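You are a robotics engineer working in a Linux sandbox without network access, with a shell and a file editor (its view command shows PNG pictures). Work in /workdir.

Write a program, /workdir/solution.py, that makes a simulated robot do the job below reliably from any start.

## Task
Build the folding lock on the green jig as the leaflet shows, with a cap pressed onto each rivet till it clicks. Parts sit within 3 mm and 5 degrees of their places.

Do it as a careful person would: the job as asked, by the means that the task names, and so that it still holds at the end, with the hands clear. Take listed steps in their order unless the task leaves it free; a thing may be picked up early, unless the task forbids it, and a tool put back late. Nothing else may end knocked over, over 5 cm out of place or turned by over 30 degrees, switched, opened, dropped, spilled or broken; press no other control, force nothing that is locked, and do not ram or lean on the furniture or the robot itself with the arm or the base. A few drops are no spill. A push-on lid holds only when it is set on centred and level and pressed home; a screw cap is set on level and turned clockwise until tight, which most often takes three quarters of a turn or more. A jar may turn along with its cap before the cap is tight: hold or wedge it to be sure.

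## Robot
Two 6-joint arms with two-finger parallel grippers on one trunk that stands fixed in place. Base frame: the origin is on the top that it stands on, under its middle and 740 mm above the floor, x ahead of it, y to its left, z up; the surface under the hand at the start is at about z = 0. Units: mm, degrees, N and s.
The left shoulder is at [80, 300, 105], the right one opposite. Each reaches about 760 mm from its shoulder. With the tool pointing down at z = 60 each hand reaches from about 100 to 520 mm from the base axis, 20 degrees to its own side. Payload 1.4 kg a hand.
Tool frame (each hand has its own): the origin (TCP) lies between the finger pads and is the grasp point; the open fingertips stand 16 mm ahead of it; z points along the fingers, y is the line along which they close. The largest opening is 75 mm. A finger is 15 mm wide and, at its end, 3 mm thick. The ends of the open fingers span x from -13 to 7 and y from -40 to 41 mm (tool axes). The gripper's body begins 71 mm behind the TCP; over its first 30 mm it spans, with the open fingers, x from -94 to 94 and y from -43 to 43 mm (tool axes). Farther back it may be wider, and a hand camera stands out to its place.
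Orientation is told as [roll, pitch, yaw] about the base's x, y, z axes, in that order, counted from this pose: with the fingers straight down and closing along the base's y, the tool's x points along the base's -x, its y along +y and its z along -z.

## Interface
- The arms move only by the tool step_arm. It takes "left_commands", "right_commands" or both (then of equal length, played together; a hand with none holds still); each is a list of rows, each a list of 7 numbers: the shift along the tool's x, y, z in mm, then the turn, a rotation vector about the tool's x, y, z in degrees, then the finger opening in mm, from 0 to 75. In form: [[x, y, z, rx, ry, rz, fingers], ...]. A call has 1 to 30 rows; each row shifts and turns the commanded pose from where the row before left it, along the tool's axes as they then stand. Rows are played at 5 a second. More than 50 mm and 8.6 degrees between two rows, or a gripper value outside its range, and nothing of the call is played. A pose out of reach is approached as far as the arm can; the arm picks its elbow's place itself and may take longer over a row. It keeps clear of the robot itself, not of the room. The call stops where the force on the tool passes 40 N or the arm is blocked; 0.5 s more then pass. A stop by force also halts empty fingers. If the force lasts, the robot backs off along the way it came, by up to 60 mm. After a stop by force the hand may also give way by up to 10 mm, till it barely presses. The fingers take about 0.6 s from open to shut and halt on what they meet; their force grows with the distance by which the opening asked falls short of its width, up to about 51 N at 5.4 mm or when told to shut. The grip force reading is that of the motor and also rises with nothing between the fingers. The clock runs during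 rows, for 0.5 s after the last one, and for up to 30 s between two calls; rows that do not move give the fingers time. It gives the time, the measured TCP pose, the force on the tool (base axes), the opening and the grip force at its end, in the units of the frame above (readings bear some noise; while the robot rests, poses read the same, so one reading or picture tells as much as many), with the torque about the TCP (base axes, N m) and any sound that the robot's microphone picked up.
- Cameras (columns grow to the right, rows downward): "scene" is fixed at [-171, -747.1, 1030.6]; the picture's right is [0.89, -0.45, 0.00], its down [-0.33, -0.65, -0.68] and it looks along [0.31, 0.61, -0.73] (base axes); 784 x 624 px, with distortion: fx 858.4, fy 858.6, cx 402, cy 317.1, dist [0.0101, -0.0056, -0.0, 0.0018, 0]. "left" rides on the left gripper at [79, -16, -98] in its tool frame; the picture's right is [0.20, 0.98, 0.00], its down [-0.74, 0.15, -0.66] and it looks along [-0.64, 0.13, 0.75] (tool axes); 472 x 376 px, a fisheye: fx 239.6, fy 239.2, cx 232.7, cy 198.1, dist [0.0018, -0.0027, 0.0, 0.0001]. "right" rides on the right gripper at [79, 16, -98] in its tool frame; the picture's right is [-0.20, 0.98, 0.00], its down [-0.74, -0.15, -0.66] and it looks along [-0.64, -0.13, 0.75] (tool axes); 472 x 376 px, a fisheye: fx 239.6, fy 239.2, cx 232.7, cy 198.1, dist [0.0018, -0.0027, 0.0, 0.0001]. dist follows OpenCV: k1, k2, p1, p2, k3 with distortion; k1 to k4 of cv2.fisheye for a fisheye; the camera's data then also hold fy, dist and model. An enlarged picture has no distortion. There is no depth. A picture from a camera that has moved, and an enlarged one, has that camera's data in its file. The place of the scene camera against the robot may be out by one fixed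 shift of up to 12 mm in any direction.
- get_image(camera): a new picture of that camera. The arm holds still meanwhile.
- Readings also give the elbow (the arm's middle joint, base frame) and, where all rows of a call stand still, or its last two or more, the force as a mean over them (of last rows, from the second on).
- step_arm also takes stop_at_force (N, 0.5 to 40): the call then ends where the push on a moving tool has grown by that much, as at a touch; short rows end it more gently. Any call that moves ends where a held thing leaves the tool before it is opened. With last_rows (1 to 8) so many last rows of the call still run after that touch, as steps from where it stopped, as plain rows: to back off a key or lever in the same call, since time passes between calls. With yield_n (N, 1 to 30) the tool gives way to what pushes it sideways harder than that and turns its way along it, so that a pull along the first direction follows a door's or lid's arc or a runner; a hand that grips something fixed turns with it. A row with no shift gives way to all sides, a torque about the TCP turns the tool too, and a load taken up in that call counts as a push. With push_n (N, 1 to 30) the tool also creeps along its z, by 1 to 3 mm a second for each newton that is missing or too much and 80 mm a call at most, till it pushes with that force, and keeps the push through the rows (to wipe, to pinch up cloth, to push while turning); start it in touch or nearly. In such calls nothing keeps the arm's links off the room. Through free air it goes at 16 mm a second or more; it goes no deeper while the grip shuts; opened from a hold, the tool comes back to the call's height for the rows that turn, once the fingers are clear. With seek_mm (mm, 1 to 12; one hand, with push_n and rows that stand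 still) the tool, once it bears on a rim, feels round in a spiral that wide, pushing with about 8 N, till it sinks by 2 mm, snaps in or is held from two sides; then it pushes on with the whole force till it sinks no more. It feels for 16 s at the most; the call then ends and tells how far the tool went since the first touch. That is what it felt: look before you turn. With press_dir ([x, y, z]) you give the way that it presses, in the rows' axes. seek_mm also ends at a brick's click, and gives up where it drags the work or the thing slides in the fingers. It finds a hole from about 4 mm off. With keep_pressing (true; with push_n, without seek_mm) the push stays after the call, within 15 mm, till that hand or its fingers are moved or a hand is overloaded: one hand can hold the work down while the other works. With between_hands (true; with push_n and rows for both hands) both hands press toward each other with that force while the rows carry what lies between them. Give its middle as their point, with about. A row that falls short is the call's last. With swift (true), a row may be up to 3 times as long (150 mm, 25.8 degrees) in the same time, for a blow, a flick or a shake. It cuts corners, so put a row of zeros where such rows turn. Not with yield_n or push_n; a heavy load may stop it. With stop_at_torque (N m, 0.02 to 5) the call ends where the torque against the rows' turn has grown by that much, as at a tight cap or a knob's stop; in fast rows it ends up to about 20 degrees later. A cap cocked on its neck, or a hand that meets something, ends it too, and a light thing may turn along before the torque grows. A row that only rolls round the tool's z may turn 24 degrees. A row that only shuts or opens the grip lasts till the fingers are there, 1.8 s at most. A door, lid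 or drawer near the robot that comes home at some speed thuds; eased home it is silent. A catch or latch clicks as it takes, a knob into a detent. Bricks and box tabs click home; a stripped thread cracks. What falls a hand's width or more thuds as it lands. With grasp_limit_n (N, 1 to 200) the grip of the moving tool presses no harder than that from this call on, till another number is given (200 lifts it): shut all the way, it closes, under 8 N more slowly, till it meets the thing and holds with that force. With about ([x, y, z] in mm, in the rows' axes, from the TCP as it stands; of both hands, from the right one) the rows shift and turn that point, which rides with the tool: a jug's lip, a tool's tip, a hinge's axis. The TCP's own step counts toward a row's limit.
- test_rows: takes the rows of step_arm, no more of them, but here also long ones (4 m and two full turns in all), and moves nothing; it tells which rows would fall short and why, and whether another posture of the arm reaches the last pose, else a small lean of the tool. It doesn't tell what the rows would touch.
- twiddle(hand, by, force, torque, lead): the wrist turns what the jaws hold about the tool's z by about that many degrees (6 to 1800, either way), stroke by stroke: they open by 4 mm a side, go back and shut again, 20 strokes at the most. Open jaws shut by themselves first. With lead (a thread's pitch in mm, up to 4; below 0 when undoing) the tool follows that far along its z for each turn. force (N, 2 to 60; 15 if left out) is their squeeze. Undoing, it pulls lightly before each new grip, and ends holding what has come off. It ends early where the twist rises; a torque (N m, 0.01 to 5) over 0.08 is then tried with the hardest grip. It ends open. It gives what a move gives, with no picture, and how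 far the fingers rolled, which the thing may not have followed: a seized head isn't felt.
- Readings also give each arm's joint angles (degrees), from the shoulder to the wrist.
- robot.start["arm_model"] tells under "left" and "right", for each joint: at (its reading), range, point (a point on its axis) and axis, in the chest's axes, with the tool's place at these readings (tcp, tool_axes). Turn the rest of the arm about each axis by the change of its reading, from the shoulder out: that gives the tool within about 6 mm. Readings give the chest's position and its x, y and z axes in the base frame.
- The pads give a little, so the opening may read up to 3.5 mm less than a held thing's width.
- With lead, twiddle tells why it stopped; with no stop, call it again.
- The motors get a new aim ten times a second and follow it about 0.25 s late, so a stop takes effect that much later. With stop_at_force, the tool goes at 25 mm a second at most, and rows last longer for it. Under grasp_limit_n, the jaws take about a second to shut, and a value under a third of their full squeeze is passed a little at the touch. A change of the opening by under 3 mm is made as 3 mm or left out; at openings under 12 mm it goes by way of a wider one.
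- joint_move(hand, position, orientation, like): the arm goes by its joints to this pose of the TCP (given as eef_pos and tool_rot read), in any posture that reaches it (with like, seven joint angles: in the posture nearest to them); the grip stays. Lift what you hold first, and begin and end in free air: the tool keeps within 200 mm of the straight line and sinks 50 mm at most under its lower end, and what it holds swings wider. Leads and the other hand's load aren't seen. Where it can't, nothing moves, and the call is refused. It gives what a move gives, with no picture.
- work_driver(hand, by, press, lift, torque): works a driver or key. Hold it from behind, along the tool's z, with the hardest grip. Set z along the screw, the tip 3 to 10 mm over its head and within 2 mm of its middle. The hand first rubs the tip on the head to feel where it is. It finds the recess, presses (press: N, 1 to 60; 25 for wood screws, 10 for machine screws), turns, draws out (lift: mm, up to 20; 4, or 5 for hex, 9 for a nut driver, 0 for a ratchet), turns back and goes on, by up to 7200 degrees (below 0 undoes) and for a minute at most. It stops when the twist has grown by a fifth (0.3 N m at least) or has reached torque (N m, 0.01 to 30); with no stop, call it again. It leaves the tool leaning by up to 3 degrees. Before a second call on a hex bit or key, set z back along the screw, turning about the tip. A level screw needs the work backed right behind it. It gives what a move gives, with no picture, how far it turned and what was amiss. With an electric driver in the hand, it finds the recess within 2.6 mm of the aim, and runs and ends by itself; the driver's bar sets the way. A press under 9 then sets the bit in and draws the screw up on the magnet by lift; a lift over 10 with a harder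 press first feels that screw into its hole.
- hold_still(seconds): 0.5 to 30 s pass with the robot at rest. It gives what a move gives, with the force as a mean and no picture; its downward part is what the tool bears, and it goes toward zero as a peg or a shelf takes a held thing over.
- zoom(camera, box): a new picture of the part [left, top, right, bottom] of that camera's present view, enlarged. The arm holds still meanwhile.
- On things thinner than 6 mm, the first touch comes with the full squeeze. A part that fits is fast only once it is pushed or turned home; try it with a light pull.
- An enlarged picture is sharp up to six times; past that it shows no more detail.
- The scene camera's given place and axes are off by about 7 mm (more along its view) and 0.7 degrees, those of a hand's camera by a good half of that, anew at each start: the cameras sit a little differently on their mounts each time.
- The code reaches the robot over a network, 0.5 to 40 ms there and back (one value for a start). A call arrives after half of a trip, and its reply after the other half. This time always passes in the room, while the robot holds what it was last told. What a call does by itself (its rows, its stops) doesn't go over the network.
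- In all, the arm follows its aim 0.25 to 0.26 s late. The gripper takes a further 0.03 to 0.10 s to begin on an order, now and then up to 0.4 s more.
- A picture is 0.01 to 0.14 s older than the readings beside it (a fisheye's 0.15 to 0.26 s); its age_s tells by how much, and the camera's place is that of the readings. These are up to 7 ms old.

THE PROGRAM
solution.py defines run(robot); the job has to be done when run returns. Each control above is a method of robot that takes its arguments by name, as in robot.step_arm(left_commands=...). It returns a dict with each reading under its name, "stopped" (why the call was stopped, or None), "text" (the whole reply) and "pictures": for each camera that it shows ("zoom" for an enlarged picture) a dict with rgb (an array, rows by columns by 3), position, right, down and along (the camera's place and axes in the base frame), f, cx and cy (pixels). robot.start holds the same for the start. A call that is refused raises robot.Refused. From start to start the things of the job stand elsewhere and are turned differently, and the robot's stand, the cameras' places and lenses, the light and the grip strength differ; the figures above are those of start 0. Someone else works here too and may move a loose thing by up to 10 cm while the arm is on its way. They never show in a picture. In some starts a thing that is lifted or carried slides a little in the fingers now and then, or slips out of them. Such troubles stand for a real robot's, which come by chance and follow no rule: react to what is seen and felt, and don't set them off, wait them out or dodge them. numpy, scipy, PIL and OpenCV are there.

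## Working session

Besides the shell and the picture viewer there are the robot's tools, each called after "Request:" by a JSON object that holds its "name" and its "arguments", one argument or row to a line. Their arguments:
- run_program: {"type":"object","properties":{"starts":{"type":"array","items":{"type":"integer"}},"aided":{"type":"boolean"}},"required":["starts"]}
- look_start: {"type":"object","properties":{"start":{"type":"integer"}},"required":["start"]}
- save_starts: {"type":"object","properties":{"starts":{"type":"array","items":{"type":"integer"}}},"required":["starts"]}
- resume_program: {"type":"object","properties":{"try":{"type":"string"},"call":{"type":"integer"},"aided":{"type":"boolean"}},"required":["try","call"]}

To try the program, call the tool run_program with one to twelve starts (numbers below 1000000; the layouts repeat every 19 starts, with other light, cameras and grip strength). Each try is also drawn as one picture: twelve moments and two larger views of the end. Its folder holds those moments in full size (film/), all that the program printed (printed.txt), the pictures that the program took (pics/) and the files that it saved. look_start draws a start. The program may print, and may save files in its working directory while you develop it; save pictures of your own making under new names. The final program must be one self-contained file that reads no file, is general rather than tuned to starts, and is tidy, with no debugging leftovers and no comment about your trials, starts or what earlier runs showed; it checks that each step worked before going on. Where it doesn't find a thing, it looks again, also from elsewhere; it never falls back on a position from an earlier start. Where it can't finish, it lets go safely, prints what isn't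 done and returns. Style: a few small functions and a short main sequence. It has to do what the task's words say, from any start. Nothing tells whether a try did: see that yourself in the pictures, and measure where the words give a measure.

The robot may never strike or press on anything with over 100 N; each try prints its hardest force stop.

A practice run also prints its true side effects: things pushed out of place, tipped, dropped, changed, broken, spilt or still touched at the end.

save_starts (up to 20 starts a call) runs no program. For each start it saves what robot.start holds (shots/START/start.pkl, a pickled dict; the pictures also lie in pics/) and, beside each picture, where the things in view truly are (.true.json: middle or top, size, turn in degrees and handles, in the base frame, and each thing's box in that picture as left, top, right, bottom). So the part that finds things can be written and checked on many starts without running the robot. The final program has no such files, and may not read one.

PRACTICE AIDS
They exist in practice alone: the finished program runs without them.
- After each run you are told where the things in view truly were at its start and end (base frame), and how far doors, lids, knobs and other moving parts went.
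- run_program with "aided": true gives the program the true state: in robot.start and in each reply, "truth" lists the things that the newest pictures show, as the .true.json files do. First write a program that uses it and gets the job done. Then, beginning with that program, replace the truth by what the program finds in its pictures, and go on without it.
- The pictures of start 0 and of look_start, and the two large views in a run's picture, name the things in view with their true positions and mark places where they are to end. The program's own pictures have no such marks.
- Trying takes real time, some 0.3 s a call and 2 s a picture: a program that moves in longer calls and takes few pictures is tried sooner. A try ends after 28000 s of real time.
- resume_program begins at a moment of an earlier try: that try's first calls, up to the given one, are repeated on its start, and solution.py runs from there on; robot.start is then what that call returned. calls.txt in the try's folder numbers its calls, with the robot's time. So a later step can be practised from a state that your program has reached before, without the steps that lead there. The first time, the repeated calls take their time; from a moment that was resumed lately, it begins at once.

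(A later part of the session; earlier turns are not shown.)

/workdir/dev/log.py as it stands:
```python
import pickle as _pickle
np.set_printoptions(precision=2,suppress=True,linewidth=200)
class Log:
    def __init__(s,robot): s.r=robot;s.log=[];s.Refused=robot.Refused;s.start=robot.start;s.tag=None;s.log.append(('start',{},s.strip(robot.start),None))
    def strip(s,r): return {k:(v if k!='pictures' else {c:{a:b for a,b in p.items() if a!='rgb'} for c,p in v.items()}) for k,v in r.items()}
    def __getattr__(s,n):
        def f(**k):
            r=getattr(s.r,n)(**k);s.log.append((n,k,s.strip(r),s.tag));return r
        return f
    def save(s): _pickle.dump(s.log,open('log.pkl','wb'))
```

View /workdir/tmp/o.png

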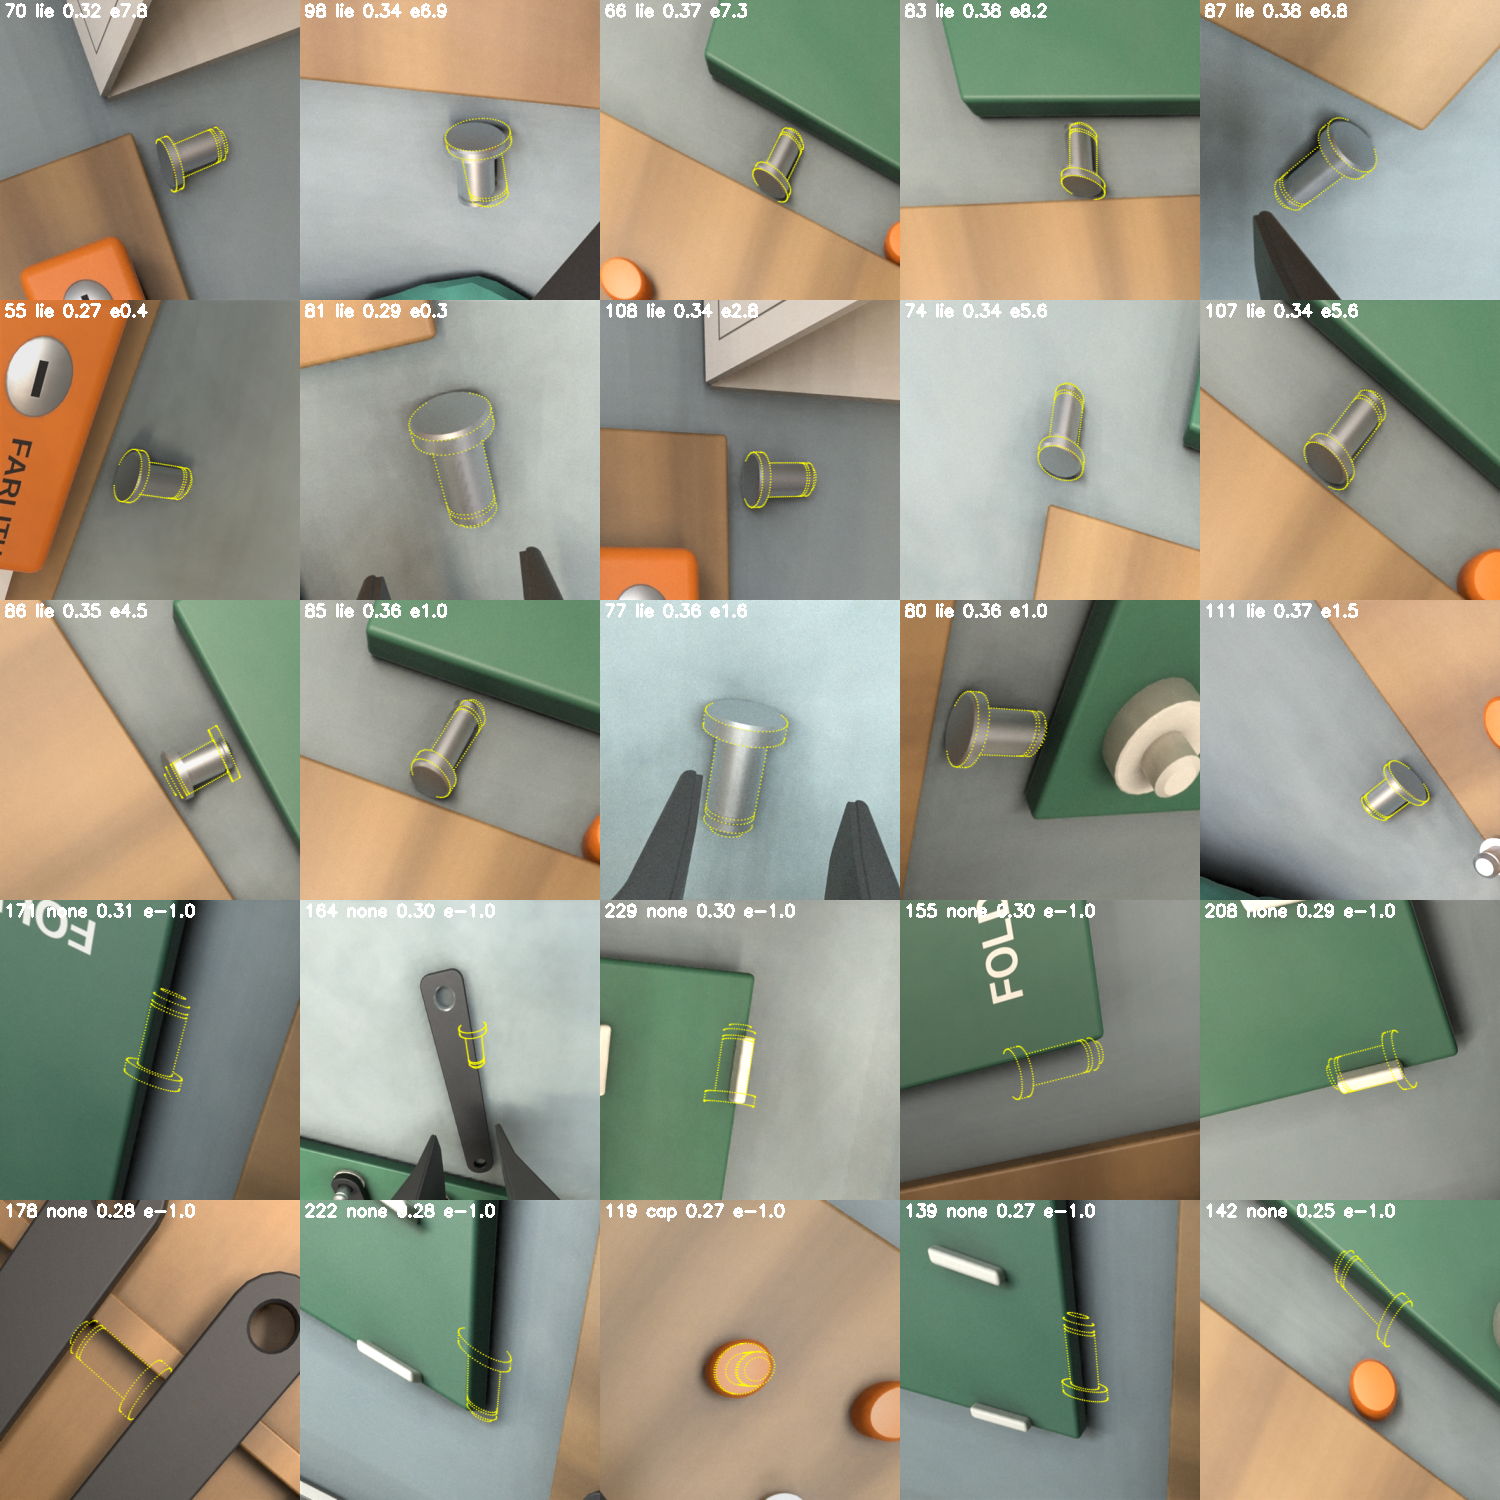

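```bash
cd /workdir; ls; wc -l src/*; cat build.sh; cat src/p1*
```

```text
an1.py
an2.py
an3.py
an4.py
an4b.py
an5.py
build.sh
dev
mont.py
pics
runs
shots
showlog.py
solution.py
src
start0
tmp
  119 src/p1_geom.py
  209 src/p2_shapes.py
  195 src/p3_vision.py
  160 src/p4_arm.py
  111 src/p5_survey.py
  191 src/p6_bench.py
  229 src/p7_scan.py
   88 src/p8_plan.py
  281 src/p9_work.py
 1583 total
#!/bin/bash
# build.sh [run call] : development build
cd /workdir
R=None; [ -n "$1" ] && R="('$1',$2)"
(cat src/p*.py dev/log.py; echo "RESUME=$R;MISHAPS=${MISHAPS:-3}"; cat dev/dbg.py; [ -n "$EXTRA" ] && echo "$EXTRA") > solution.py; python3 -c "import solution"
"""Builds the folding lock on its jig. Poses are 4 x 4 matrices; units are mm, degrees and N."""
from contextlib import suppress
from copy import copy
from dataclasses import dataclass
from functools import lru_cache

import cv2
import numpy as np
from scipy.optimize import least_squares
from scipy.spatial import ConvexHull, cKDTree
from scipy.spatial.transform import Rotation

# ---------------------------------------------------------------- poses and kinematics

X, Y, Z = 0, 1, 2
inv = np.linalg.inv
norm = np.linalg.norm


def shift(x=0.0, y=0.0, z=0.0):
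    xyz = np.stack(np.broadcast_arrays(x, y, z), -1)
    pose = np.tile(np.eye(4), xyz.shape[:-1] + (1, 1))
    pose[..., :3, 3] = xyz
    return pose


def turn(axis, degrees):
    angle = np.radians(degrees)
    i, j = (axis + 1) % 3, (axis + 2) % 3
    pose = np.tile(np.eye(4), np.shape(angle) + (1, 1))
    pose[..., i, i] = pose[..., j, j] = np.cos(angle)
    pose[..., j, i], pose[..., i, j] = np.sin(angle), -np.sin(angle)
    return pose


def motion(step):
    """The pose for a step of three shifts and a rotation vector."""
    pose = shift(*step[:3])
    pose[:3, :3] = Rotation.from_rotvec(step[3:6], degrees=True).as_matrix()
    return pose


def step_between(a, b):
    """The step, along a's own axes, that leads from pose a to pose b."""
    d = inv(a) @ b
    return np.concatenate([d[..., :3, 3], Rotation.from_matrix(d[..., :3, :3]).as_rotvec(degrees=True)], -1)


def carry(pose, points):
    return np.asarray(points, float) @ np.swapaxes(pose[..., :3, :3], -1, -2) + (
        pose[..., None, :3, 3] if pose.ndim > 2 else pose[:3, 3])


def heading(vector):
    return np.degrees(np.arctan2(vector[..., 1], vector[..., 0]))


def angle_between(a, b):
    return np.degrees(np.arccos(np.clip(np.sum(a * b, -1), -1, 1)))


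DOWN = turn(Y, 180)
SHOULDER = {"left": np.array([60.0, 300, 105]), "right": np.array([60.0, -300, 105])}
JOINTS = [((0, 0, 0), Z, 0), ((20, 0, 0), Y, 0), ((0, 0, 264), Y, -90),
          ((245, 0, 60), Y, -90), ((0, 0, -74), X, 0), ((0, 0, 0), Z, 0)]
WRIST_TO_TCP = np.array([44, 0, 166.3])
LIMITS = np.array([[-148, 148], [-88, 118], [2, 175], [-88, 88], [-88, 88], [-118, 118]])
STIFFNESS = np.array([80, 80, 80, 20, 10, 10.0])  # N m per radian
MASSES = [(1.5, 1, (0, 0, 132)), (1.0, 2, (122, 0, 30)), (0.47, 3, (0, 0, -37)),
          (0.4, 4, (0, 0, 0)), (0.7, 5, (0, 0, -65))]  # kg, joint, place


def chain(hand, q):
    """The frames of the six joints and of the tool."""
    frames = [shift(*SHOULDER[hand])]
    for (offset, axis, zero), angle in zip(JOINTS, np.moveaxis(q, -1, 0)):
        frames.append(frames[-1] @ shift(*offset) @ turn(axis, angle + zero))
    return frames[1:] + [frames[-1] @ DOWN @ shift(*WRIST_TO_TCP)]


def tool_of(hand, q):
    return chain(hand, q)[-1]


def joints_of(hand, tool):
    """Inverse kinematics with the elbow up; NaN where the pose is out of reach."""
    wrist = tool[..., :3, 3] - tool[..., :3, :3] @ WRIST_TO_TCP - SHOULDER[hand]
    swing = heading(wrist)
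    m = turn(Z, -swing) @ tool @ DOWN
    pitch = np.arctan2(m[..., 0, 2], m[..., 2, 2])
    x = np.hypot(wrist[..., 0], wrist[..., 1]) - 20 + 74 * np.sin(pitch)
    z = wrist[..., 2] + 74 * np.cos(pitch)
    upper, fore, span = 264, np.hypot(245, 60), np.hypot(x, z)
    with np.errstate(invalid="ignore"):
        lift = np.arctan2(x, z) - np.arccos((upper ** 2 + span ** 2 - fore ** 2) / (2 * upper * span))
        elbow = np.arccos((span ** 2 - upper ** 2 - fore ** 2) / (2 * upper * fore)) + np.arctan2(60, 245)
    return np.degrees(np.stack([np.radians(swing), lift, elbow, pitch + np.pi - lift - elbow,
                                -np.arcsin(np.clip(m[..., 1, 2], -1, 1)), np.arctan2(m[..., 1, 0], m[..., 1, 1])], -1))


def joint_room(hand, q):
    """Degrees left to the nearest joint limit, to the stretched elbow, or till the forearm meets the trunk."""
    elbow, wrist, hand_root = (frame[..., :2, 3] for frame in chain(hand, q)[2:5])
    apart = norm([*np.linspace(elbow, wrist, 4), hand_root], axis=-1).min(0)
    room = np.minimum(q - LIMITS[:, 0], LIMITS[:, 1] - q).min(-1)
    return np.nan_to_num(np.min([room, (q[..., 2] - 25) / 2, (apart - 105) / 4], 0), nan=-90)


def torques(frames, point, force, last=5):
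    """The joint torques in N m from a force at a point that rides on the joint `last`."""
    return np.stack([(j <= last) * np.sum(frames[j][..., :3, axis] * np.cross(point - frames[j][..., :3, 3], force), -1)
                     for j, (_, axis, _) in enumerate(JOINTS)], -1) / 1000


def weight_torques(hand, q):
    frames = chain(hand, q)
    return sum(torques(frames, (frames[j] @ [*place, 1])[..., :3], [0, 0, -9.81 * kg], j) for kg, j, place in MASSES)
```

```bash
cd /workdir; cat src/p2* src/p3*
```

```text
# ---------------------------------------------------------------- shapes of the things

def circle(radius, x=0.0, y=0.0, start=0, sweep=360, count=24):
    a = np.radians(start + np.linspace(0, sweep, count + 1))
    return np.c_[x + radius * np.cos(a), y + radius * np.sin(a)]


def outline(x0, x1, half, r0, r1):
    """A closed rectangle about the x axis, with corner radii r0 at x0 and r1 at x1."""
    corners = [(r1, x1 - r1, half - r1), (r0, x0 + r0, half - r0), (r0, x0 + r0, r0 - half), (r1, x1 - r1, r1 - half)]
    line = np.vstack([circle(r, x, y, 90 * i, 90, 6) for i, (r, x, y) in enumerate(corners)])
    return np.vstack([line, line[:1]])


def at_height(line, z):
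    return np.c_[line, np.full(len(line), z)]


def prism(line, z0, z1):
    return np.vstack([at_height(line, z0), at_height(line, z1)])


def rim(radius, z, x=0.0):
    return at_height(circle(radius, x), z)


def faces(corners, margin):
    """The planes of the convex hull of some corners, moved outward by a margin."""
    return np.unique(ConvexHull(corners).equations.round(5), axis=0) - [0, 0, 0, margin]


class Shape:
    """What a camera sees of a thing: sharp edges, the flanks of upright barrels and the solids that hide them."""

    def __init__(self, edges, solids=(), barrels=(), spacing=1.0, margin=-0.15, shiny=False):
        points, tangents = [], []
        for line in edges:
            run = np.r_[0, np.cumsum(norm(np.diff(line, axis=0), axis=1))]
            marks = np.arange(spacing / 2, run[-1], spacing)
            before, here, after = (np.stack([np.interp(marks + d, run, c) for c in line.T], -1) for d in (-0.4, 0, 0.4))
            points.append(here)
            tangents.append((after - before) / norm(after - before, axis=1, keepdims=True))
        self.points, self.tangents = np.vstack(points), np.vstack(tangents)
        self.flanks = np.array([(r, z) for r, z0, z1 in barrels for z in np.arange(z0 + 0.5, z1, spacing)]).reshape(-1, 2)
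        self.sides = np.array([1, -1, 0.6, 0.35, 0.12, -0.12, -0.35, -0.6][:8 if shiny else 2])
        self.solids, self.hulls = solids, [faces(corners, margin) for corners in solids]
        self.corners = np.vstack([*solids, self.points])
        self.spacing, self.radius = spacing, norm(self.corners, axis=1).max()

    def edges(self, eye):
        """For an eye in the shape's frame: edge points, their tangents, and which are sharp and no mere streaks of shine."""
        radius, z = np.tile(self.flanks, (len(self.sides), 1)).T
        side = np.repeat(self.sides, len(self.flanks))
        a = np.radians(heading(eye)) + side * np.arccos(np.minimum(1, radius / norm(eye[:2])))
        return (np.vstack([self.points, np.c_[radius * np.cos(a), radius * np.sin(a), z]]),
                np.vstack([self.tangents, np.tile([0, 0, 1.0], (len(z), 1))]),
                np.r_[np.ones(len(self.points), bool), abs(side) == 1])

    def hides(self, points, eye):
        """Which points lie behind the shape, all in its own frame."""
        hidden = np.zeros(len(points), bool)
        for planes in self.hulls:
            depth = points @ planes[:, :3].T + planes[:, 3]
            fall = depth - (planes[:, :3] @ eye + planes[:, 3]) + 1e-9
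            t = depth / fall
            hidden |= np.where(fall > 0, t, 0).max(1, initial=0) < np.where(fall < 0, t, 1).min(1, initial=1)
        return hidden


def lathe(profile):
    return np.vstack([rim(radius, z) for radius, z in profile])


def rivet_shape():
    rims = [(8, 0.45), (8, 3.6), (5, 3.6), (5, 20.2), (5, 21.2), (5, 23.15), (3.4, 24.85)]
    return Shape([rim(*r) for r in rims], [lathe([(7.6, 0), *rims[:2]]), lathe(rims[2:])], [(8, 0.4, 3.6), (5, 3.6, 20)], 0.8, shiny=True)


def cap_shape():
    rims = [(9, 0), (9, 10.65), (7.66, 12.6)]
    return Shape([rim(*r) for r in (rims[0], rims[2], (5.9, 0))], [lathe(rims)], [(9, 0, 10.65)], 0.8)


def link_shape():
    """Along x, with the square end at +x."""
    side = outline(-75.1, 75.15, 11.9, 11.8, 5.9)
    holes = [rim(6.1, 7, x) for x in (-PITCH / 2, PITCH / 2)]
    return Shape([at_height(side, 0.4), at_height(side, 6.6), *holes], [np.vstack([prism(side, 0.4, 6.6), prism(0.95 * side, 0, 7)])], spacing=1.5)


def head_shape():
    """Along x, with the tongue at +x."""
    body, tongue = outline(-39.2, 36, 19.6, 3, 3), outline(36, 72, 12, 0.01, 11.99)
    edges = [at_height(body, 1.9), at_height(body, 26.4), at_height(tongue, 17.5), rim(6.03, 17.5, 60), rim(8.95, 30.6, -19.3)]
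    return Shape(edges, [np.vstack([prism(body, 1.9, 26.4), prism(0.9 * body, 0, 28)]), prism(tongue, 10.5, 17.5)], spacing=1.5)


def post_shape():
    rims = [(11, 0), (11, 10.5), (5, 10.5), (5, 21.5), (3.4, 23.15)]
    return Shape([rim(*r) for r in rims], [lathe(rims[:2]), lathe(rims[2:])], [(11, 0, 10.5), (5, 10.5, 21.5)])


def slab(length, width, z0, z1, spacing, margin=-0.15):
    side = outline(-length / 2, length / 2, width / 2, 1, 1)
    return Shape([at_height(side, z0), at_height(side, z1)], [prism(side, z0, z1)], spacing=spacing, margin=margin)


def finger_shape(side, margin):
    front, tip, heel, back = (8.5, 1.3, -46), (5.4, -0.2, 15), (-5.2, -0.2, 15), (-62.2, 2.5, -51)
    nail, knee, top = (6.1, 2.6, 15), (6.2, 7.3, -12.6), (6.6, 19.7, -43)
    waist = [knee, (-23.7, 7.3, -12.6), (6.8, 0.5, -12.6), (-29, 0.9, -12.6)]
    solids = [[tip, heel, nail, (-5.2, 2.6, 15), *waist],
              [*waist, front, back, top, (-47, 19.7, -43), (10, 25, -63), (10, 2, -63), (-72, 25, -63), (-72, 3, -63)]]
    edges = [[front, tip], [tip, heel], [heel, (-45.2, 1.7, -31.2)], [nail, knee], [knee, top]]
    return Shape(*([np.array(c) * [1, side, 1] for c in group] for group in (edges, solids)), margin=margin)


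PITCH = np.hypot(40, 120)
BOARD = 14.0  # the height of the jig's top
PINS = np.array([(-72 + 40 * i, 60 * (-1) ** i, BOARD) for i in range(7)])  # six rings and the post
RING = Shape([rim(13, 2.7), rim(13, 0), rim(9.05, 2.7), rim(8.35, 1.9)],
             [lathe([(13, 0), (13, 1.9)])])
JIG = ([(RING, shift(*pin)) for pin in PINS[:6]] + [(post_shape(), shift(*PINS[6])), (slab(379, 169, 0.7, 13.3, 5), shift())]
       + [(slab(19.4, 4, 0, 3.8, 1.5), shift(-162, 60 + y, BOARD)) for y in (-23, 23)])
FINGERS = {margin: [finger_shape(side, margin) for side in (-1, 1)] for margin in (-0.05, 0.8, 9)}
PALM = slab(108, 140, -140, -60, 50)


def fingers(opening, margin=0.8):
    return [(shape, shift(y=side * opening / 2)) for shape, side in zip(FINGERS[margin], (-1, 1))]


def moved(pose, pieces):
    return [(shape, pose @ place) for shape, place in pieces]


class Kind:
    """A sort of part. It is gripped across its y axis; each of `grips` is a height, a range of pitches and a risk."""

    def __init__(self, name, shape, opening, widths, grips, tilts=(0,)):
        self.name, self.shape, self.pieces = name, shape, [(shape, np.eye(4))]
        self.opening, self.widths = opening, widths
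        self.round = len(shape.flanks) > 0
        self.least_match = 0.29 if self.round else 0.42
        self.middle = (shape.corners.min(0) + shape.corners.max(0)) / 2 * [0, 0, 1]
        self.rests = [self.grounded(turn(Y, tilt) @ shift(*-self.middle), 0) for tilt in tilts]
        pad = DOWN @ shift(z=-12)
        ways = [(shift(z=height) @ turn(Z, flip) @ turn(Y, pitch) @ pad, risk) for height, first, last, risk in grips
                for flip in ([0] if self.round else [0, 180]) for pitch in range(first, last + 1, 6)]
        self.grasps, self.risks = map(np.array, zip(*ways))
        self.spins = turn(Z, np.arange(0, 360, 15 if self.round else 360))

    def grounded(self, poses, level):
        """The poses moved up or down until the part touches that level."""
        return shift(z=level - carry(poses, self.shape.corners)[..., 2].min(-1)) @ poses

    def lying(self, rest, yaws):
        """A way to lie, turned about the vertical; one yaw does for a round part on its end."""
        return turn(Z, np.array(yaws[:1] if self.round and abs(rest[2, 2]) > 0.99 else yaws)) @ rest


RIVET = Kind("rivet", rivet_shape(), 22, (6.5, 17), [(14, -102, 48, 0), (2, 72, 252, 4)], (0, 99))
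CAP = Kind("cap", cap_shape(), 28, (15, 19), [(7, -180, 174, 0)], (0, 90, 180))
LINK = Kind("link", link_shape(), 35, (21, 25), [(5, -36, 36, 0)])
HEAD = Kind("lock head", head_shape(), 54, (37, 41), [(16, -48, 48, 0)])


@dataclass(eq=False)
class Part:
    kind: Kind
    pose: np.ndarray

    @property
    def piece(self):
        return self.kind.shape, self.pose

    @property
    def corners(self):
        return carry(self.pose, self.kind.shape.corners)

    @property
    def middle(self):
        return carry(self.pose, self.kind.middle)


@dataclass(eq=False)
class Slot(Part):
    """A part in its place on the jig."""
    name: str
    entry: float  # how far above that place it first meets its ring or its rivet
    pins: tuple

    def meets(self, other):
        return bool(set(self.pins) & set(other.pins))


def link_slot(a):
    """From pin a to the next one, with the square end toward the lock head; every second link lies on top."""
    height = 3.5 + 7 * (a % 2)
    pose = shift(*(PINS[a] + PINS[a + 1]) / 2 + [0, 0, height]) @ turn(Z, heading(PINS[a] - PINS[a + 1]))
    return Slot(LINK, pose, f"link {a + 1}", 25 - height, (a, a + 1))


SLOTS = ([Slot(RIVET, shift(*PINS[a]), f"rivet {a + 1}", 2.7, (a,)) for a in range(6)]
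         + [link_slot(a) for a in (0, 2, 4, 1, 3, 5)]
         + [Slot(HEAD, shift(*PINS[0] - [60, 0, 0]), "lock head", 14.5, (0,))]
         + [Slot(CAP, shift(*PINS[a] + [0, 0, 17.5]), f"cap {a + 1}", 7.5, (a,)) for a in range(6)])


# ---------------------------------------------------------------- pictures and edge fitting

class View:
    """A picture, the pose of its camera, and the solids in front of it as (shape, pose)."""

    def __init__(self, picture, pose, solids=()):
        self.rgb, self.pose, self.solids = picture["rgb"], pose, list(solids)
        self.focal = np.array([picture["f"], picture.get("fy", picture["f"])])
        self.centre = np.array([picture["cx"], picture["cy"]])
        self.fisheye = picture["dist"] if picture.get("model") == "fisheye" else None

    @property
    def eye(self):
        return self.pose[:3, 3]

    def project(self, points):
        c = (points - self.eye) @ self.pose[:3, :3]
        if self.fisheye is None:
            return c[..., :2] / np.maximum(c[..., 2:], 1e-3) * self.focal + self.centre
        r = norm(c[..., :2], axis=-1, keepdims=True) + 1e-9
        angle = np.arctan2(r, c[..., 2:])
        return c[..., :2] / r * angle * np.polyval([*self.fisheye[::-1], 1], angle ** 2) * self.focal + self.centre

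    def sees(self, points, solids=(), border=5):
        pixels = self.project(points)
        seen = ((pixels > border) & (pixels < np.array(self.rgb.shape[1::-1]) - 1 - border)).all(-1)
        if self.fisheye is not None:
            seen &= norm(pixels - self.centre, axis=-1) < 235
        for shape, pose in [*self.solids, *solids]:
            back = inv(pose)
            seen[seen] = ~shape.hides(carry(back, points[seen]), carry(back, self.eye))
        return seen

    @lru_cache(9)
    def slope(self, blur):
        """The colour gradients along the columns and rows, and the level of their noise."""
        smooth = cv2.GaussianBlur(self.rgb.astype(np.float32), (0, 0), blur)
        du, dv = (cv2.Scharr(smooth, -1, *order, scale=1 / 32) for order in ((1, 0), (0, 1)))
        return du, dv, max(2.5 * float(np.sqrt(np.median((du ** 2 + dv ** 2)[::3, ::3].sum(-1)))), 1 / blur)

    @lru_cache(12)
    def field(self, blur, spread):
        """Clear edges as complex numbers up to size 1, at twice the angle of their normals."""
        du, dv, noise = self.slope(blur)
        field = ((du + 1j * dv) ** 2).sum(-1) / ((du ** 2 + dv ** 2).sum(-1) + noise ** 2)
        parts = cv2.GaussianBlur(np.dstack([field.real, field.imag]), (0, 0), spread)
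        return parts[..., 0] + 1j * parts[..., 1]


def closest(views, point, count):
    """The views that show a point from nearest by."""
    showing = [view for view in views if view.sees(point[None]).all()]
    return sorted(showing, key=lambda view: norm(view.eye[:2] - point[:2]))[:count]


def sample(image, pixels):
    pixels = pixels.astype(np.float32)
    return cv2.remap(image, pixels[..., 0], pixels[..., 1], cv2.INTER_LINEAR, borderMode=cv2.BORDER_REPLICATE)


class Edges:
    """The visible edges of rigidly joined pieces, given as (shape, pose in the whole), in one view."""

    def __init__(self, view, pieces, pose, around=()):
        self.view = view
        rows = []
        for shape, place in pieces:
            points, tangents, sharp = shape.edges(carry(inv(pose @ place), view.eye))
            rows.append((carry(place, points), tangents @ place[:3, :3].T, sharp, np.full(len(points), shape.spacing)))
        columns = [np.concatenate(column) for column in zip(*rows)]
        seen = view.sees(carry(pose, columns[0]), moved(pose, pieces) + list(around))
        self.points, self.tangents, self.sharp, lengths = (column[seen] for column in columns)
        self.count, placed = seen.sum(), carry(pose, self.points)
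        scales, pixels = view.focal[0] / norm(placed - view.eye, axis=1), view.project(placed)
        self.scale = np.median(scales) if self.count else 1
        self.blur = float(np.clip(round(0.15 * self.scale * 2) / 2, 0.8, 1.5))
        crowd = cKDTree(pixels).query_ball_point(pixels, 1.3 * np.minimum(lengths, 1) * scales, return_length=True)
        self.lengths = lengths * np.minimum(1, 3 / crowd)  # edges that coincide in the picture count once

    def linear(self, pose):
        """Pixels, normals, and how the pixels follow a step of the pose."""
        def pixels_at(offset):
            return self.view.project(carry(pose, self.points + offset))
        pixels = pixels_at(0)
        along = pixels_at(0.01 * self.tangents) - pixels
        normals = along[:, ::-1] * [1, -1] / (norm(along, axis=1, keepdims=True) + 1e-12)
        by_shift = np.stack([pixels_at(0.01 * axis) - pixels for axis in np.eye(3)], -1) / 0.01
        return pixels, normals, np.dstack([by_shift, np.radians(np.cross(self.points[:, None], by_shift))])

    def support(self, pose, steps, spread):
        """How well the picture bears out the edges after each of some steps of the pose."""
        every = 1 + self.count * len(steps) // 400000
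        pixels, normals, jacobian, lengths = (a[::every] for a in (*self.linear(pose), self.lengths))
        field = self.view.field(self.blur, 1.5 ** round(np.log(max(0.5, spread * self.scale)) / np.log(1.5)))
        u, v = np.rint(pixels.T[:, None] + steps @ jacobian.transpose(1, 2, 0)).astype(int)
        values = field[np.clip(v, 0, field.shape[0] - 1), np.clip(u, 0, field.shape[1] - 1)]
        return (values @ (lengths * (normals[:, 0] - 1j * normals[:, 1]) ** 2)).real / np.sqrt(lengths.sum() / every)

    def measure(self, pose, reach):
        """Per edge point: the offset in pixels to the nearest clear edge, its clarity and the Jacobian."""
        pixels, normals, jacobian = self.linear(pose)
        reach = max(1.5, reach * self.scale)
        offsets = np.linspace(-1.5 * reach, 1.5 * reach, 2 * int(min(3 * reach, 30)) + 1)
        du, dv, noise = self.view.slope(self.blur)
        du, dv = (sample(d, pixels[:, None] + offsets[:, None] * normals[:, None]) for d in (du, dv))
        nu, nv = normals[:, 0, None, None], normals[:, 1, None, None]
        across, along = ((du * nu + dv * nv) ** 2).sum(-1), ((du * nv - dv * nu) ** 2).sum(-1)
        clarity = np.maximum(0, across - 3 * along) / (across + noise ** 2)
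        peak = np.zeros(across.shape, bool)
        peak[:, 1:-1] = (across[:, 1:-1] > across[:, :-2]) & (across[:, 1:-1] >= across[:, 2:])
        merit = peak * clarity * across ** 0.15 * np.exp(-0.5 * (offsets / reach) ** 2)
        rows, best = np.arange(self.count), np.clip(merit.argmax(1), 1, len(offsets) - 2)
        a, b, c = (np.sqrt(across[rows, best + k]) for k in (-1, 0, 1))
        found = offsets[best] + np.clip(0.5 * (c - a) / (2 * b - a - c + 1e-9), -1, 1) * (offsets[1] - offsets[0])
        clarity = np.where(self.sharp, (peak * clarity)[rows, best], clarity.mean(1))
        return found * self.sharp, clarity, np.einsum("ni,nik->nk", normals * self.sharp[:, None], jacobian)


@dataclass
class Fit:
    pose: np.ndarray
    match: float = 0.0  # the share of the visible edges that was found
    length: float = 0.0  # mm of visible edges

    @property
    def evidence(self):
        return (self.match - 0.2) * self.length


def base_axes(pose):
    """Turns a step along a pose's own axes into one along the axes of the views' frame."""
    return np.kron(np.eye(2), pose[:3, :3])


def edges_in(views, pieces, pose, around):
    return [edges for edges in (Edges(view, pieces, pose, around) for view in views) if edges.count > 3]


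def search(views, pieces, poses, reaches, pitch, around=()):
    """Within three shifts and three turns of each of some poses, that which the views bear out most; the best first."""
    size = np.ptp(np.vstack([carry(place, shape.corners) for shape, place in pieces]), axis=0).max()
    pitches = np.repeat([pitch, np.degrees(2 * pitch / size)], 3)
    counts = np.rint(np.array(reaches) / pitches).astype(int)
    marks = np.indices(2 * counts + 1).reshape(6, -1).T - counts
    grid, best = marks[norm(marks[:, :3] / (counts[:3] + 0.5), axis=1) <= 1] * pitches, []
    for pose in poses:
        steps, seen = grid @ base_axes(pose), edges_in(views, pieces, pose, around)
        support = sum((edges.support(pose, steps, 0.7 * pitch) for edges in seen), -1e-6 * norm(steps, axis=1))
        best.append((support.max(), pose @ motion(steps[support.argmax()])))
    return [pose for _, pose in sorted(best, key=lambda b: -b[0])]


def refine(views, pieces, pose, spread, prior=None, around=(), reach=1.0):
    """Fits the pose of some pieces to the edges in the views; it is thought to lie within `spread` of the prior."""
    prior, seen = pose if prior is None else prior, edges_in(views, pieces, pose, around)
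    if not seen:
        return Fit(pose)
    holding = base_axes(prior).T @ np.diag(1 / np.square(spread)) @ base_axes(prior)
    scale = np.concatenate([np.full(edges.count, edges.scale) for edges in seen])
    for width in [*np.geomspace(reach, 0.2, 5), 0.2]:
        found, clarity, jacobian = (np.concatenate(a) for a in zip(*(edges.measure(pose, width) for edges in seen)))
        tolerance, sigma = np.maximum(0.8, 0.7 * width * scale), np.maximum(0.5, 0.12 * scale)
        step, away = np.zeros(6), step_between(prior, pose)
        for _ in range(4):
            agreement = clarity / (1 + ((found - jacobian @ step) / tolerance) ** 2) ** 2
            weighted = jacobian.T * agreement / np.maximum(sigma, 0.5 * tolerance) ** 2 / 4
            step = np.linalg.solve(weighted @ jacobian + holding, weighted @ found - holding @ away)
        pose = pose @ motion(step)
    lengths = np.concatenate([edges.lengths for edges in seen])
    close = clarity * np.exp(-0.5 * ((found - jacobian @ step) / np.maximum(0.8, 0.2 * scale)) ** 2)
    return Fit(pose, np.average(close, weights=lengths), lengths.sum())


def find(views, pieces, poses, reaches, pitch, spread, around=(), tries=1):
    """A search followed by a coarse and a fine fit."""
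    fits = []
    for prior in search(views, pieces, poses, reaches, pitch, around)[:tries]:
        pose = refine(views, pieces, prior, spread, prior, around, 1.3 * pitch).pose
        fits.append(refine(views, pieces, pose, spread, prior, around, 0.5 * pitch))
    return max(fits, key=lambda fit: fit.evidence)


def track(views, pieces, pose, reach, spread, around=()):
    """The fit at a pose that is thought to hold, unless a search within `reach` finds a clearly better one."""
    fit = refine(views, pieces, refine(views, pieces, pose, spread, None, around).pose, spread, pose, around, 0.5)
    if fit.match > 0.6:
        return fit
    moving = np.flatnonzero(reach)
    starts = np.zeros((3 ** len(moving), 6))
    starts[:, moving] = np.indices([3] * len(moving)).reshape(len(moving), -1).T - 1
    poses = [pose @ motion(2 / 3 * step * reach @ base_axes(pose)) for step in starts]
    other = find(views, pieces, poses, np.divide(reach, 3), 1.0, spread, around, 6)
    return other if other.match > fit.match + 0.1 else fit
```

```bash
cd /workdir; cat src/p4* src/p5*
```

```text
# ---------------------------------------------------------------- the arms

class Trouble(Exception):
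    """A step has not worked."""


class Lost(Trouble):
    """A part is not where it was thought to be."""


# What an arm's readings miss, by rows: the joints' zeros, their sag per N m, the seat of its base and that of its camera.
USUAL_ERRORS = np.array([[0] * 6, [0, 0.05, 0.08, 0.5, 0.5, 0], [0, 0, -3.5, 0, -0.9, 0], [0] * 6])
ERROR_SPREAD = np.array([[0.6, 1, 1.2, 3, 1.5, 4], [0, 0.05, 0.12, 0.3, 0.3, 0], [1.5, 1.5, 2, 0.3, 0.4, 0], [0.3, 0.2, 0.6, 0.4, 0.25, 0.25]])
PLAY = np.array([0.12, 0, 0, 0, 0, 0])


class Arm:
    def __init__(self, robot, hand):
        self.robot, self.hand = robot, hand
        self.errors, self.tint = USUAL_ERRORS, np.zeros(2)
        self.lens = robot.start["pictures"][hand]
        self.q, self.lag, self.clicked = None, np.zeros(6), False
        self.take(robot.start)
        self.aim, self.trail, self.grip, self.parked = self.q, np.zeros(6), 75.0, True
        self.load = None  # the part in the fingers, in the tool's frame
        camera = shift(*self.lens["position"])
        camera[:3, :3] = Rotation.from_matrix(np.array([self.lens[k] for k in ("right", "down", "along")]).T).as_matrix()
        self.mount = inv(tool_of(hand, self.q)) @ camera

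    def take(self, reply):
        """Notes the readings of a reply."""
        pose = shift(*reply[self.hand + "_eef_pos"])
        pose[:3, :3] = Rotation.from_euler("xyz", reply[self.hand + "_tool_rot"], degrees=True).as_matrix()
        q = joints_of(self.hand, pose @ DOWN)
        if self.q is not None:
            self.lag = np.clip(self.lag - (q - self.q), -PLAY, PLAY)
        self.q, self.opening, self.reply = q, reply[self.hand + "_opening"], reply
        self.clicked |= any(sound in str(reply.get("heard")) for sound in ("snap", "click"))

    def bend(self, q):
        return self.errors[0] + self.errors[1] * weight_torques(self.hand, q)

    @property
    def seat(self):
        return shift(*SHOULDER[self.hand]) @ motion(self.errors[2]) @ shift(*-SHOULDER[self.hand])

    @property
    def camera(self):
        return motion(self.errors[3]) @ self.mount

    def tool_at(self, q):
        """Where the tool truly is at these readings of the motors."""
        return self.seat @ tool_of(self.hand, q + self.bend(q))

    @property
    def tool(self):
        return self.tool_at(self.q + self.lag)

    def motors_for(self, tool):
        q = joints_of(self.hand, inv(self.seat) @ tool)
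        return q - self.bend(q - self.errors[0])

    def strain(self, force):
        """How far the aims of the soft joints have to lead for the fingers to exert a force."""
        frames = chain(self.hand, self.q)
        return np.degrees(torques(frames, carry(frames[-1], [0, 0, 12]), force) / STIFFNESS)

    def rows(self, start, aims):
        poses = tool_of(self.hand, np.array([start, *aims]))
        return [[*map(float, step), float(self.grip)] for step in step_between(poses[:-1], poses[1:])]

    def play(self, aims):
        """Sends one row for each aim of the joints."""
        for first in range(0, len(aims), 30):
            some = aims[first:first + 30]
            self.take(self.robot.step_arm(**{self.hand + "_commands": self.rows(self.aim, some)}))
            self.aim = some[-1]
            if self.reply["stopped"] or "out of reach" in self.reply["text"]:
                reason = self.reply["stopped"] or "the arm fell short"
                self.take(self.robot.hold_still(seconds=1))
                self.aim, self.trail = self.q, np.zeros(6)
                raise Trouble(reason)

    def ramp(self, start, end, stride):
        """Aims from start to end, at most `stride` mm apart."""
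        if np.isnan(end).any():
            raise Trouble("a place is out of reach")
        poses = tool_of(self.hand, np.linspace(start, end, 9))
        step = step_between(poses[:-1], poses[1:])
        count = 8 * max(norm(step[:, :3], axis=1).max() / stride, norm(step[:, 3:], axis=1).max() / min(7, stride / 2))
        return list(np.linspace(start, end, int(count) + 2)[1:])

    def follow(self, way, stride=35.0, rest=1):
        aims = [self.aim]
        for q in way:
            aims += self.ramp(aims[-1], q, stride)
        self.play(aims[1:] + aims[-1:] * rest)

    def arrive(self, way):
        """Follows a way through free air and notes how far the joints stay behind their aims."""
        self.follow(way, rest=2)
        self.trail = self.aim - self.q - self.lag

    def glide(self, tool, stride=8.0):
        """Goes straight to a pose nearby; it may touch something on the way."""
        self.follow([self.motors_for(tool) + self.trail], stride)

    def approach(self, tool, tolerance):
        """Goes to a pose nearby in free air, and corrects its aim until it is well over or under it."""
        for _ in range(4):
            self.glide(tool)
            self.trail = self.trail + 0.7 * (self.motors_for(tool) - self.q - self.lag)
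            miss = self.tool[:3, 3] - tool[:3, 3]
            if norm(miss * [1, 1, 0.4]) < tolerance:
                break

    def descend(self, tool):
        """Goes down to a pose until it is there or rests on something."""
        for _ in range(3):
            self.glide(tool, 6)
            short = self.tool[2, 3] - tool[2, 3]
            if short < 0.8:
                break
            self.trail = self.trail + self.motors_for(tool) - self.motors_for(shift(z=min(short, 3)) @ tool)

    def set_grip(self, opening):
        self.grip = opening
        self.play([self.aim] * 3)

    def view(self, picture):
        view = View(picture, np.eye(4))
        view.arm, view.q, view.opening = self, self.q + self.lag, self.opening
        return self.locate(view)

    def locate(self, view):
        """Places a view of this arm by what is now known of its errors."""
        view.tool = self.tool_at(view.q)
        view.pose = view.tool @ self.camera
        view.solids = moved(view.tool, [*fingers(view.opening), (PALM, shift(-40))])
        return view

    def look(self):
        return self.view(self.robot.get_image(camera=self.hand)["pictures"][self.hand])

    def zoom(self, points, border=6.0):
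        """An enlarged picture of some points, with a border in mm around them."""
        whole = View(self.lens, self.tool @ self.camera)
        pixels = whole.project(points)
        low, high = pixels.min(0), pixels.max(0)
        half = np.clip((high - low).max() / 2 + border * whole.focal[0] / norm(points - whole.eye, axis=1).min(), 38, 150)
        middle = np.clip((low + high) / 2, half, np.array(whole.rgb.shape[1::-1]) - 1 - half)
        box = [int(v) for v in np.r_[middle - half, middle + half]]
        return self.view(self.robot.zoom(camera=self.hand, box=box)["pictures"]["zoom"])


def pointing(x, y, z, yaw=0.0, pitch=0.0, roll=0.0):
    """A tool pose; a positive pitch raises the camera."""
    return shift(x, y, z) @ turn(Z, yaw) @ turn(Y, pitch) @ turn(X, roll) @ DOWN


# ---------------------------------------------------------------- finding the jig and gauging the arms on it

CELL = 2.0
PLAN = np.stack(np.meshgrid(np.arange(20, 660, CELL), np.arange(-620, 620, CELL), indexing="ij"), -1)


def cell_of(points):
    """The row and column of the plan under some points."""
    cells = np.rint((np.asarray(points)[..., :2] - PLAN[0, 0]) / CELL).astype(int)
    return tuple(np.moveaxis(np.clip(cells, 0, np.array(PLAN.shape[:2]) - 1), -1, 0))


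def blurred(image, mm):
    return cv2.GaussianBlur(image.astype(np.float32), (0, 0), mm / CELL)


def from_above(view, z):
    """A view laid out on the level z: red and blue against green, brightness (all as logarithms), and where it is valid."""
    points = np.dstack([PLAN, np.full(PLAN.shape[:2], z)])
    coarse = points[1::4, 1::4]
    seen = view.sees(coarse.reshape(-1, 3)).reshape(coarse.shape[:2]).astype(np.uint8)
    seen = cv2.erode(np.kron(seen, np.ones((4, 4), np.uint8)), np.ones((5, 5))) > 0
    logs = np.log(sample(cv2.GaussianBlur(view.rgb.astype(np.float32), (0, 0), 0.7), view.project(points)) + 4)
    return np.dstack([logs[..., ::2] - logs[..., 1:2] - view.arm.tint, logs[..., 1]]), seen


def gauge_mount(arm, views):
    """Finds how the camera sits on the hand from the outline of the open fingers."""
    views, pieces = [View({**arm.lens, "rgb": view.rgb}, arm.mount) for view in views], fingers(75, -0.05)
    pose = find(views, pieces, [np.eye(4)], [12, 12, 12, 0, 0, 0], 1.5, [5, 5, 5, 0.7, 0.7, 0.7]).pose
    arm.mount = inv(pose) @ arm.mount


def gauge_tint(arm, views):
    """Takes the commonest colour of the top as this camera's grey."""
    colours = np.vstack([picture[seen & (PLAN[..., 0] < 400), :2] for picture, seen in (from_above(view, 0) for view in views)])
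    usual = np.median(colours, 0)
    for radius in (0.2, 0.15, 0.1, 0.1):
        usual = np.median(colours[norm(colours - usual, axis=1) < radius], 0)
    arm.tint = arm.tint + usual


def rings_in(view):
    """The directions from the camera to pale rings on green."""
    level = BOARD + 2.2
    picture, seen = from_above(view, level)
    r = norm(np.indices((21, 21)) - 10, axis=0) * CELL
    band, hole, around = (np.clip(np.minimum(r - a, b - r) / CELL + 0.5, 0, 1) for a, b in ((9, 13), (-9, 6), (16, 20)))
    band, hole, around = (cv2.filter2D(picture, -1, zone / zone.sum()) for zone in (band, hole, around))
    red = [1, 0, 1]
    contrast = (2 * band - hole - around) @ red / 2
    found = (contrast > 0.3) & (contrast == cv2.dilate(contrast, np.ones((15, 15)))) & ((band - hole) @ red > 0.25)
    found &= (around[..., :2] < band[..., :2] - [0.1, 0]).all(-1) & (cv2.erode(seen.astype(np.uint8), np.ones((13, 13))) > 0)
    rays = []
    for i, j in np.argwhere(found[1:-1, 1:-1] & (norm(PLAN - view.eye[:2], axis=-1) < 330)[1:-1, 1:-1]) + 1:
        peak = [(c - a) / (2 * (2 * b - a - c)) for a, b, c in (contrast[i - 1:i + 2, j], contrast[i, j - 1:j + 2])]
        rays.append(carry(inv(view.pose), [*(PLAN[i, j] + CELL * np.array(peak)), level]))
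    return [ray / norm(ray) for ray in rays]


def on_level(view, ray, z):
    way = view.pose[:3, :3] @ ray
    return view.eye + way * (z - view.eye[2]) / way[2]


def place_jig(sightings):
    """The pose of the jig, or that turned end for end, that puts its rings nearest to the sightings."""
    votes = np.zeros(PLAN.shape[:2])
    np.add.at(votes, cell_of([on_level(view, ray, BOARD) for view, ray in sightings]), 1)
    votes, middles = np.sqrt(blurred(votes, 12)), PLAN[20:-60:2, 100:-100:2].reshape(-1, 2)
    best = 0, None
    for yaw in range(0, 180, 3):
        score = votes[cell_of(middles[:, None] + carry(turn(Z, yaw), PINS[:6])[:, :2])].sum(1)
        best = max(best, (score.max(), shift(*middles[score.argmax()]) @ turn(Z, yaw)), key=lambda b: b[0])
    return best[1]


def gauge_arms(sightings, jig, reach):
    """Fits the arms' errors and the jig's pose to the sightings within `reach` of a ring; gives that pose and the misses."""
    rings, groups = PINS[:6] + [0, 0, 2.2], {}
    for view, ray in sightings:
        distances = norm(carry(jig, rings) - on_level(view.arm.locate(view), ray, BOARD), axis=1)
        if distances.min() < reach:
            groups.setdefault(view.arm, []).append((view.q, ray, rings[distances.argmin()]))
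    groups = {arm: [np.array(column) for column in zip(*rows)] for arm, rows in groups.items()}

    def adopt(p):
        pose, misses = jig @ shift(p[0], p[1]) @ turn(Z, p[2]), []
        for (arm, (q, rays, points)), errors in zip(groups.items(), p[3:].reshape(-1, 4, 6)):
            arm.errors = USUAL_ERRORS + ERROR_SPREAD * errors
            seen = carry(inv(arm.tool_at(q) @ arm.camera) @ pose, points[:, None])[:, 0]
            misses.append(np.degrees(seen / norm(seen, axis=1, keepdims=True) - rays))
        return pose, np.vstack(misses)

    def residuals(p):
        off = adopt(p)[1] / (reach / 60)
        return np.r_[(off / (1 + (off ** 2).sum(1, keepdims=True) / 4) ** 0.3).ravel(), p[3:]]

    known = [(arm.errors - USUAL_ERRORS) / np.maximum(ERROR_SPREAD, 1e-9) for arm in groups]
    pose, misses = adopt(least_squares(residuals, np.r_[0, 0, 0, np.ravel(known)], method="lm", max_nfev=1500).x)
    return pose, norm(misses, axis=1)


def right_way_round(jig, views):
    """The rings look the same with the jig turned end for end; its board does not."""
    middle = shift(*PINS[:6].mean(0) * [1, 1, 0])
    ways = [jig, jig @ middle @ turn(Z, 180) @ inv(middle)]
    spread = [2, 2, 2, 0.5, 0.5, 0.5]
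    return max(ways, key=lambda way: sum(refine([view.arm.locate(view)], JIG[6:], way, spread, reach=2).evidence for view in views))
```

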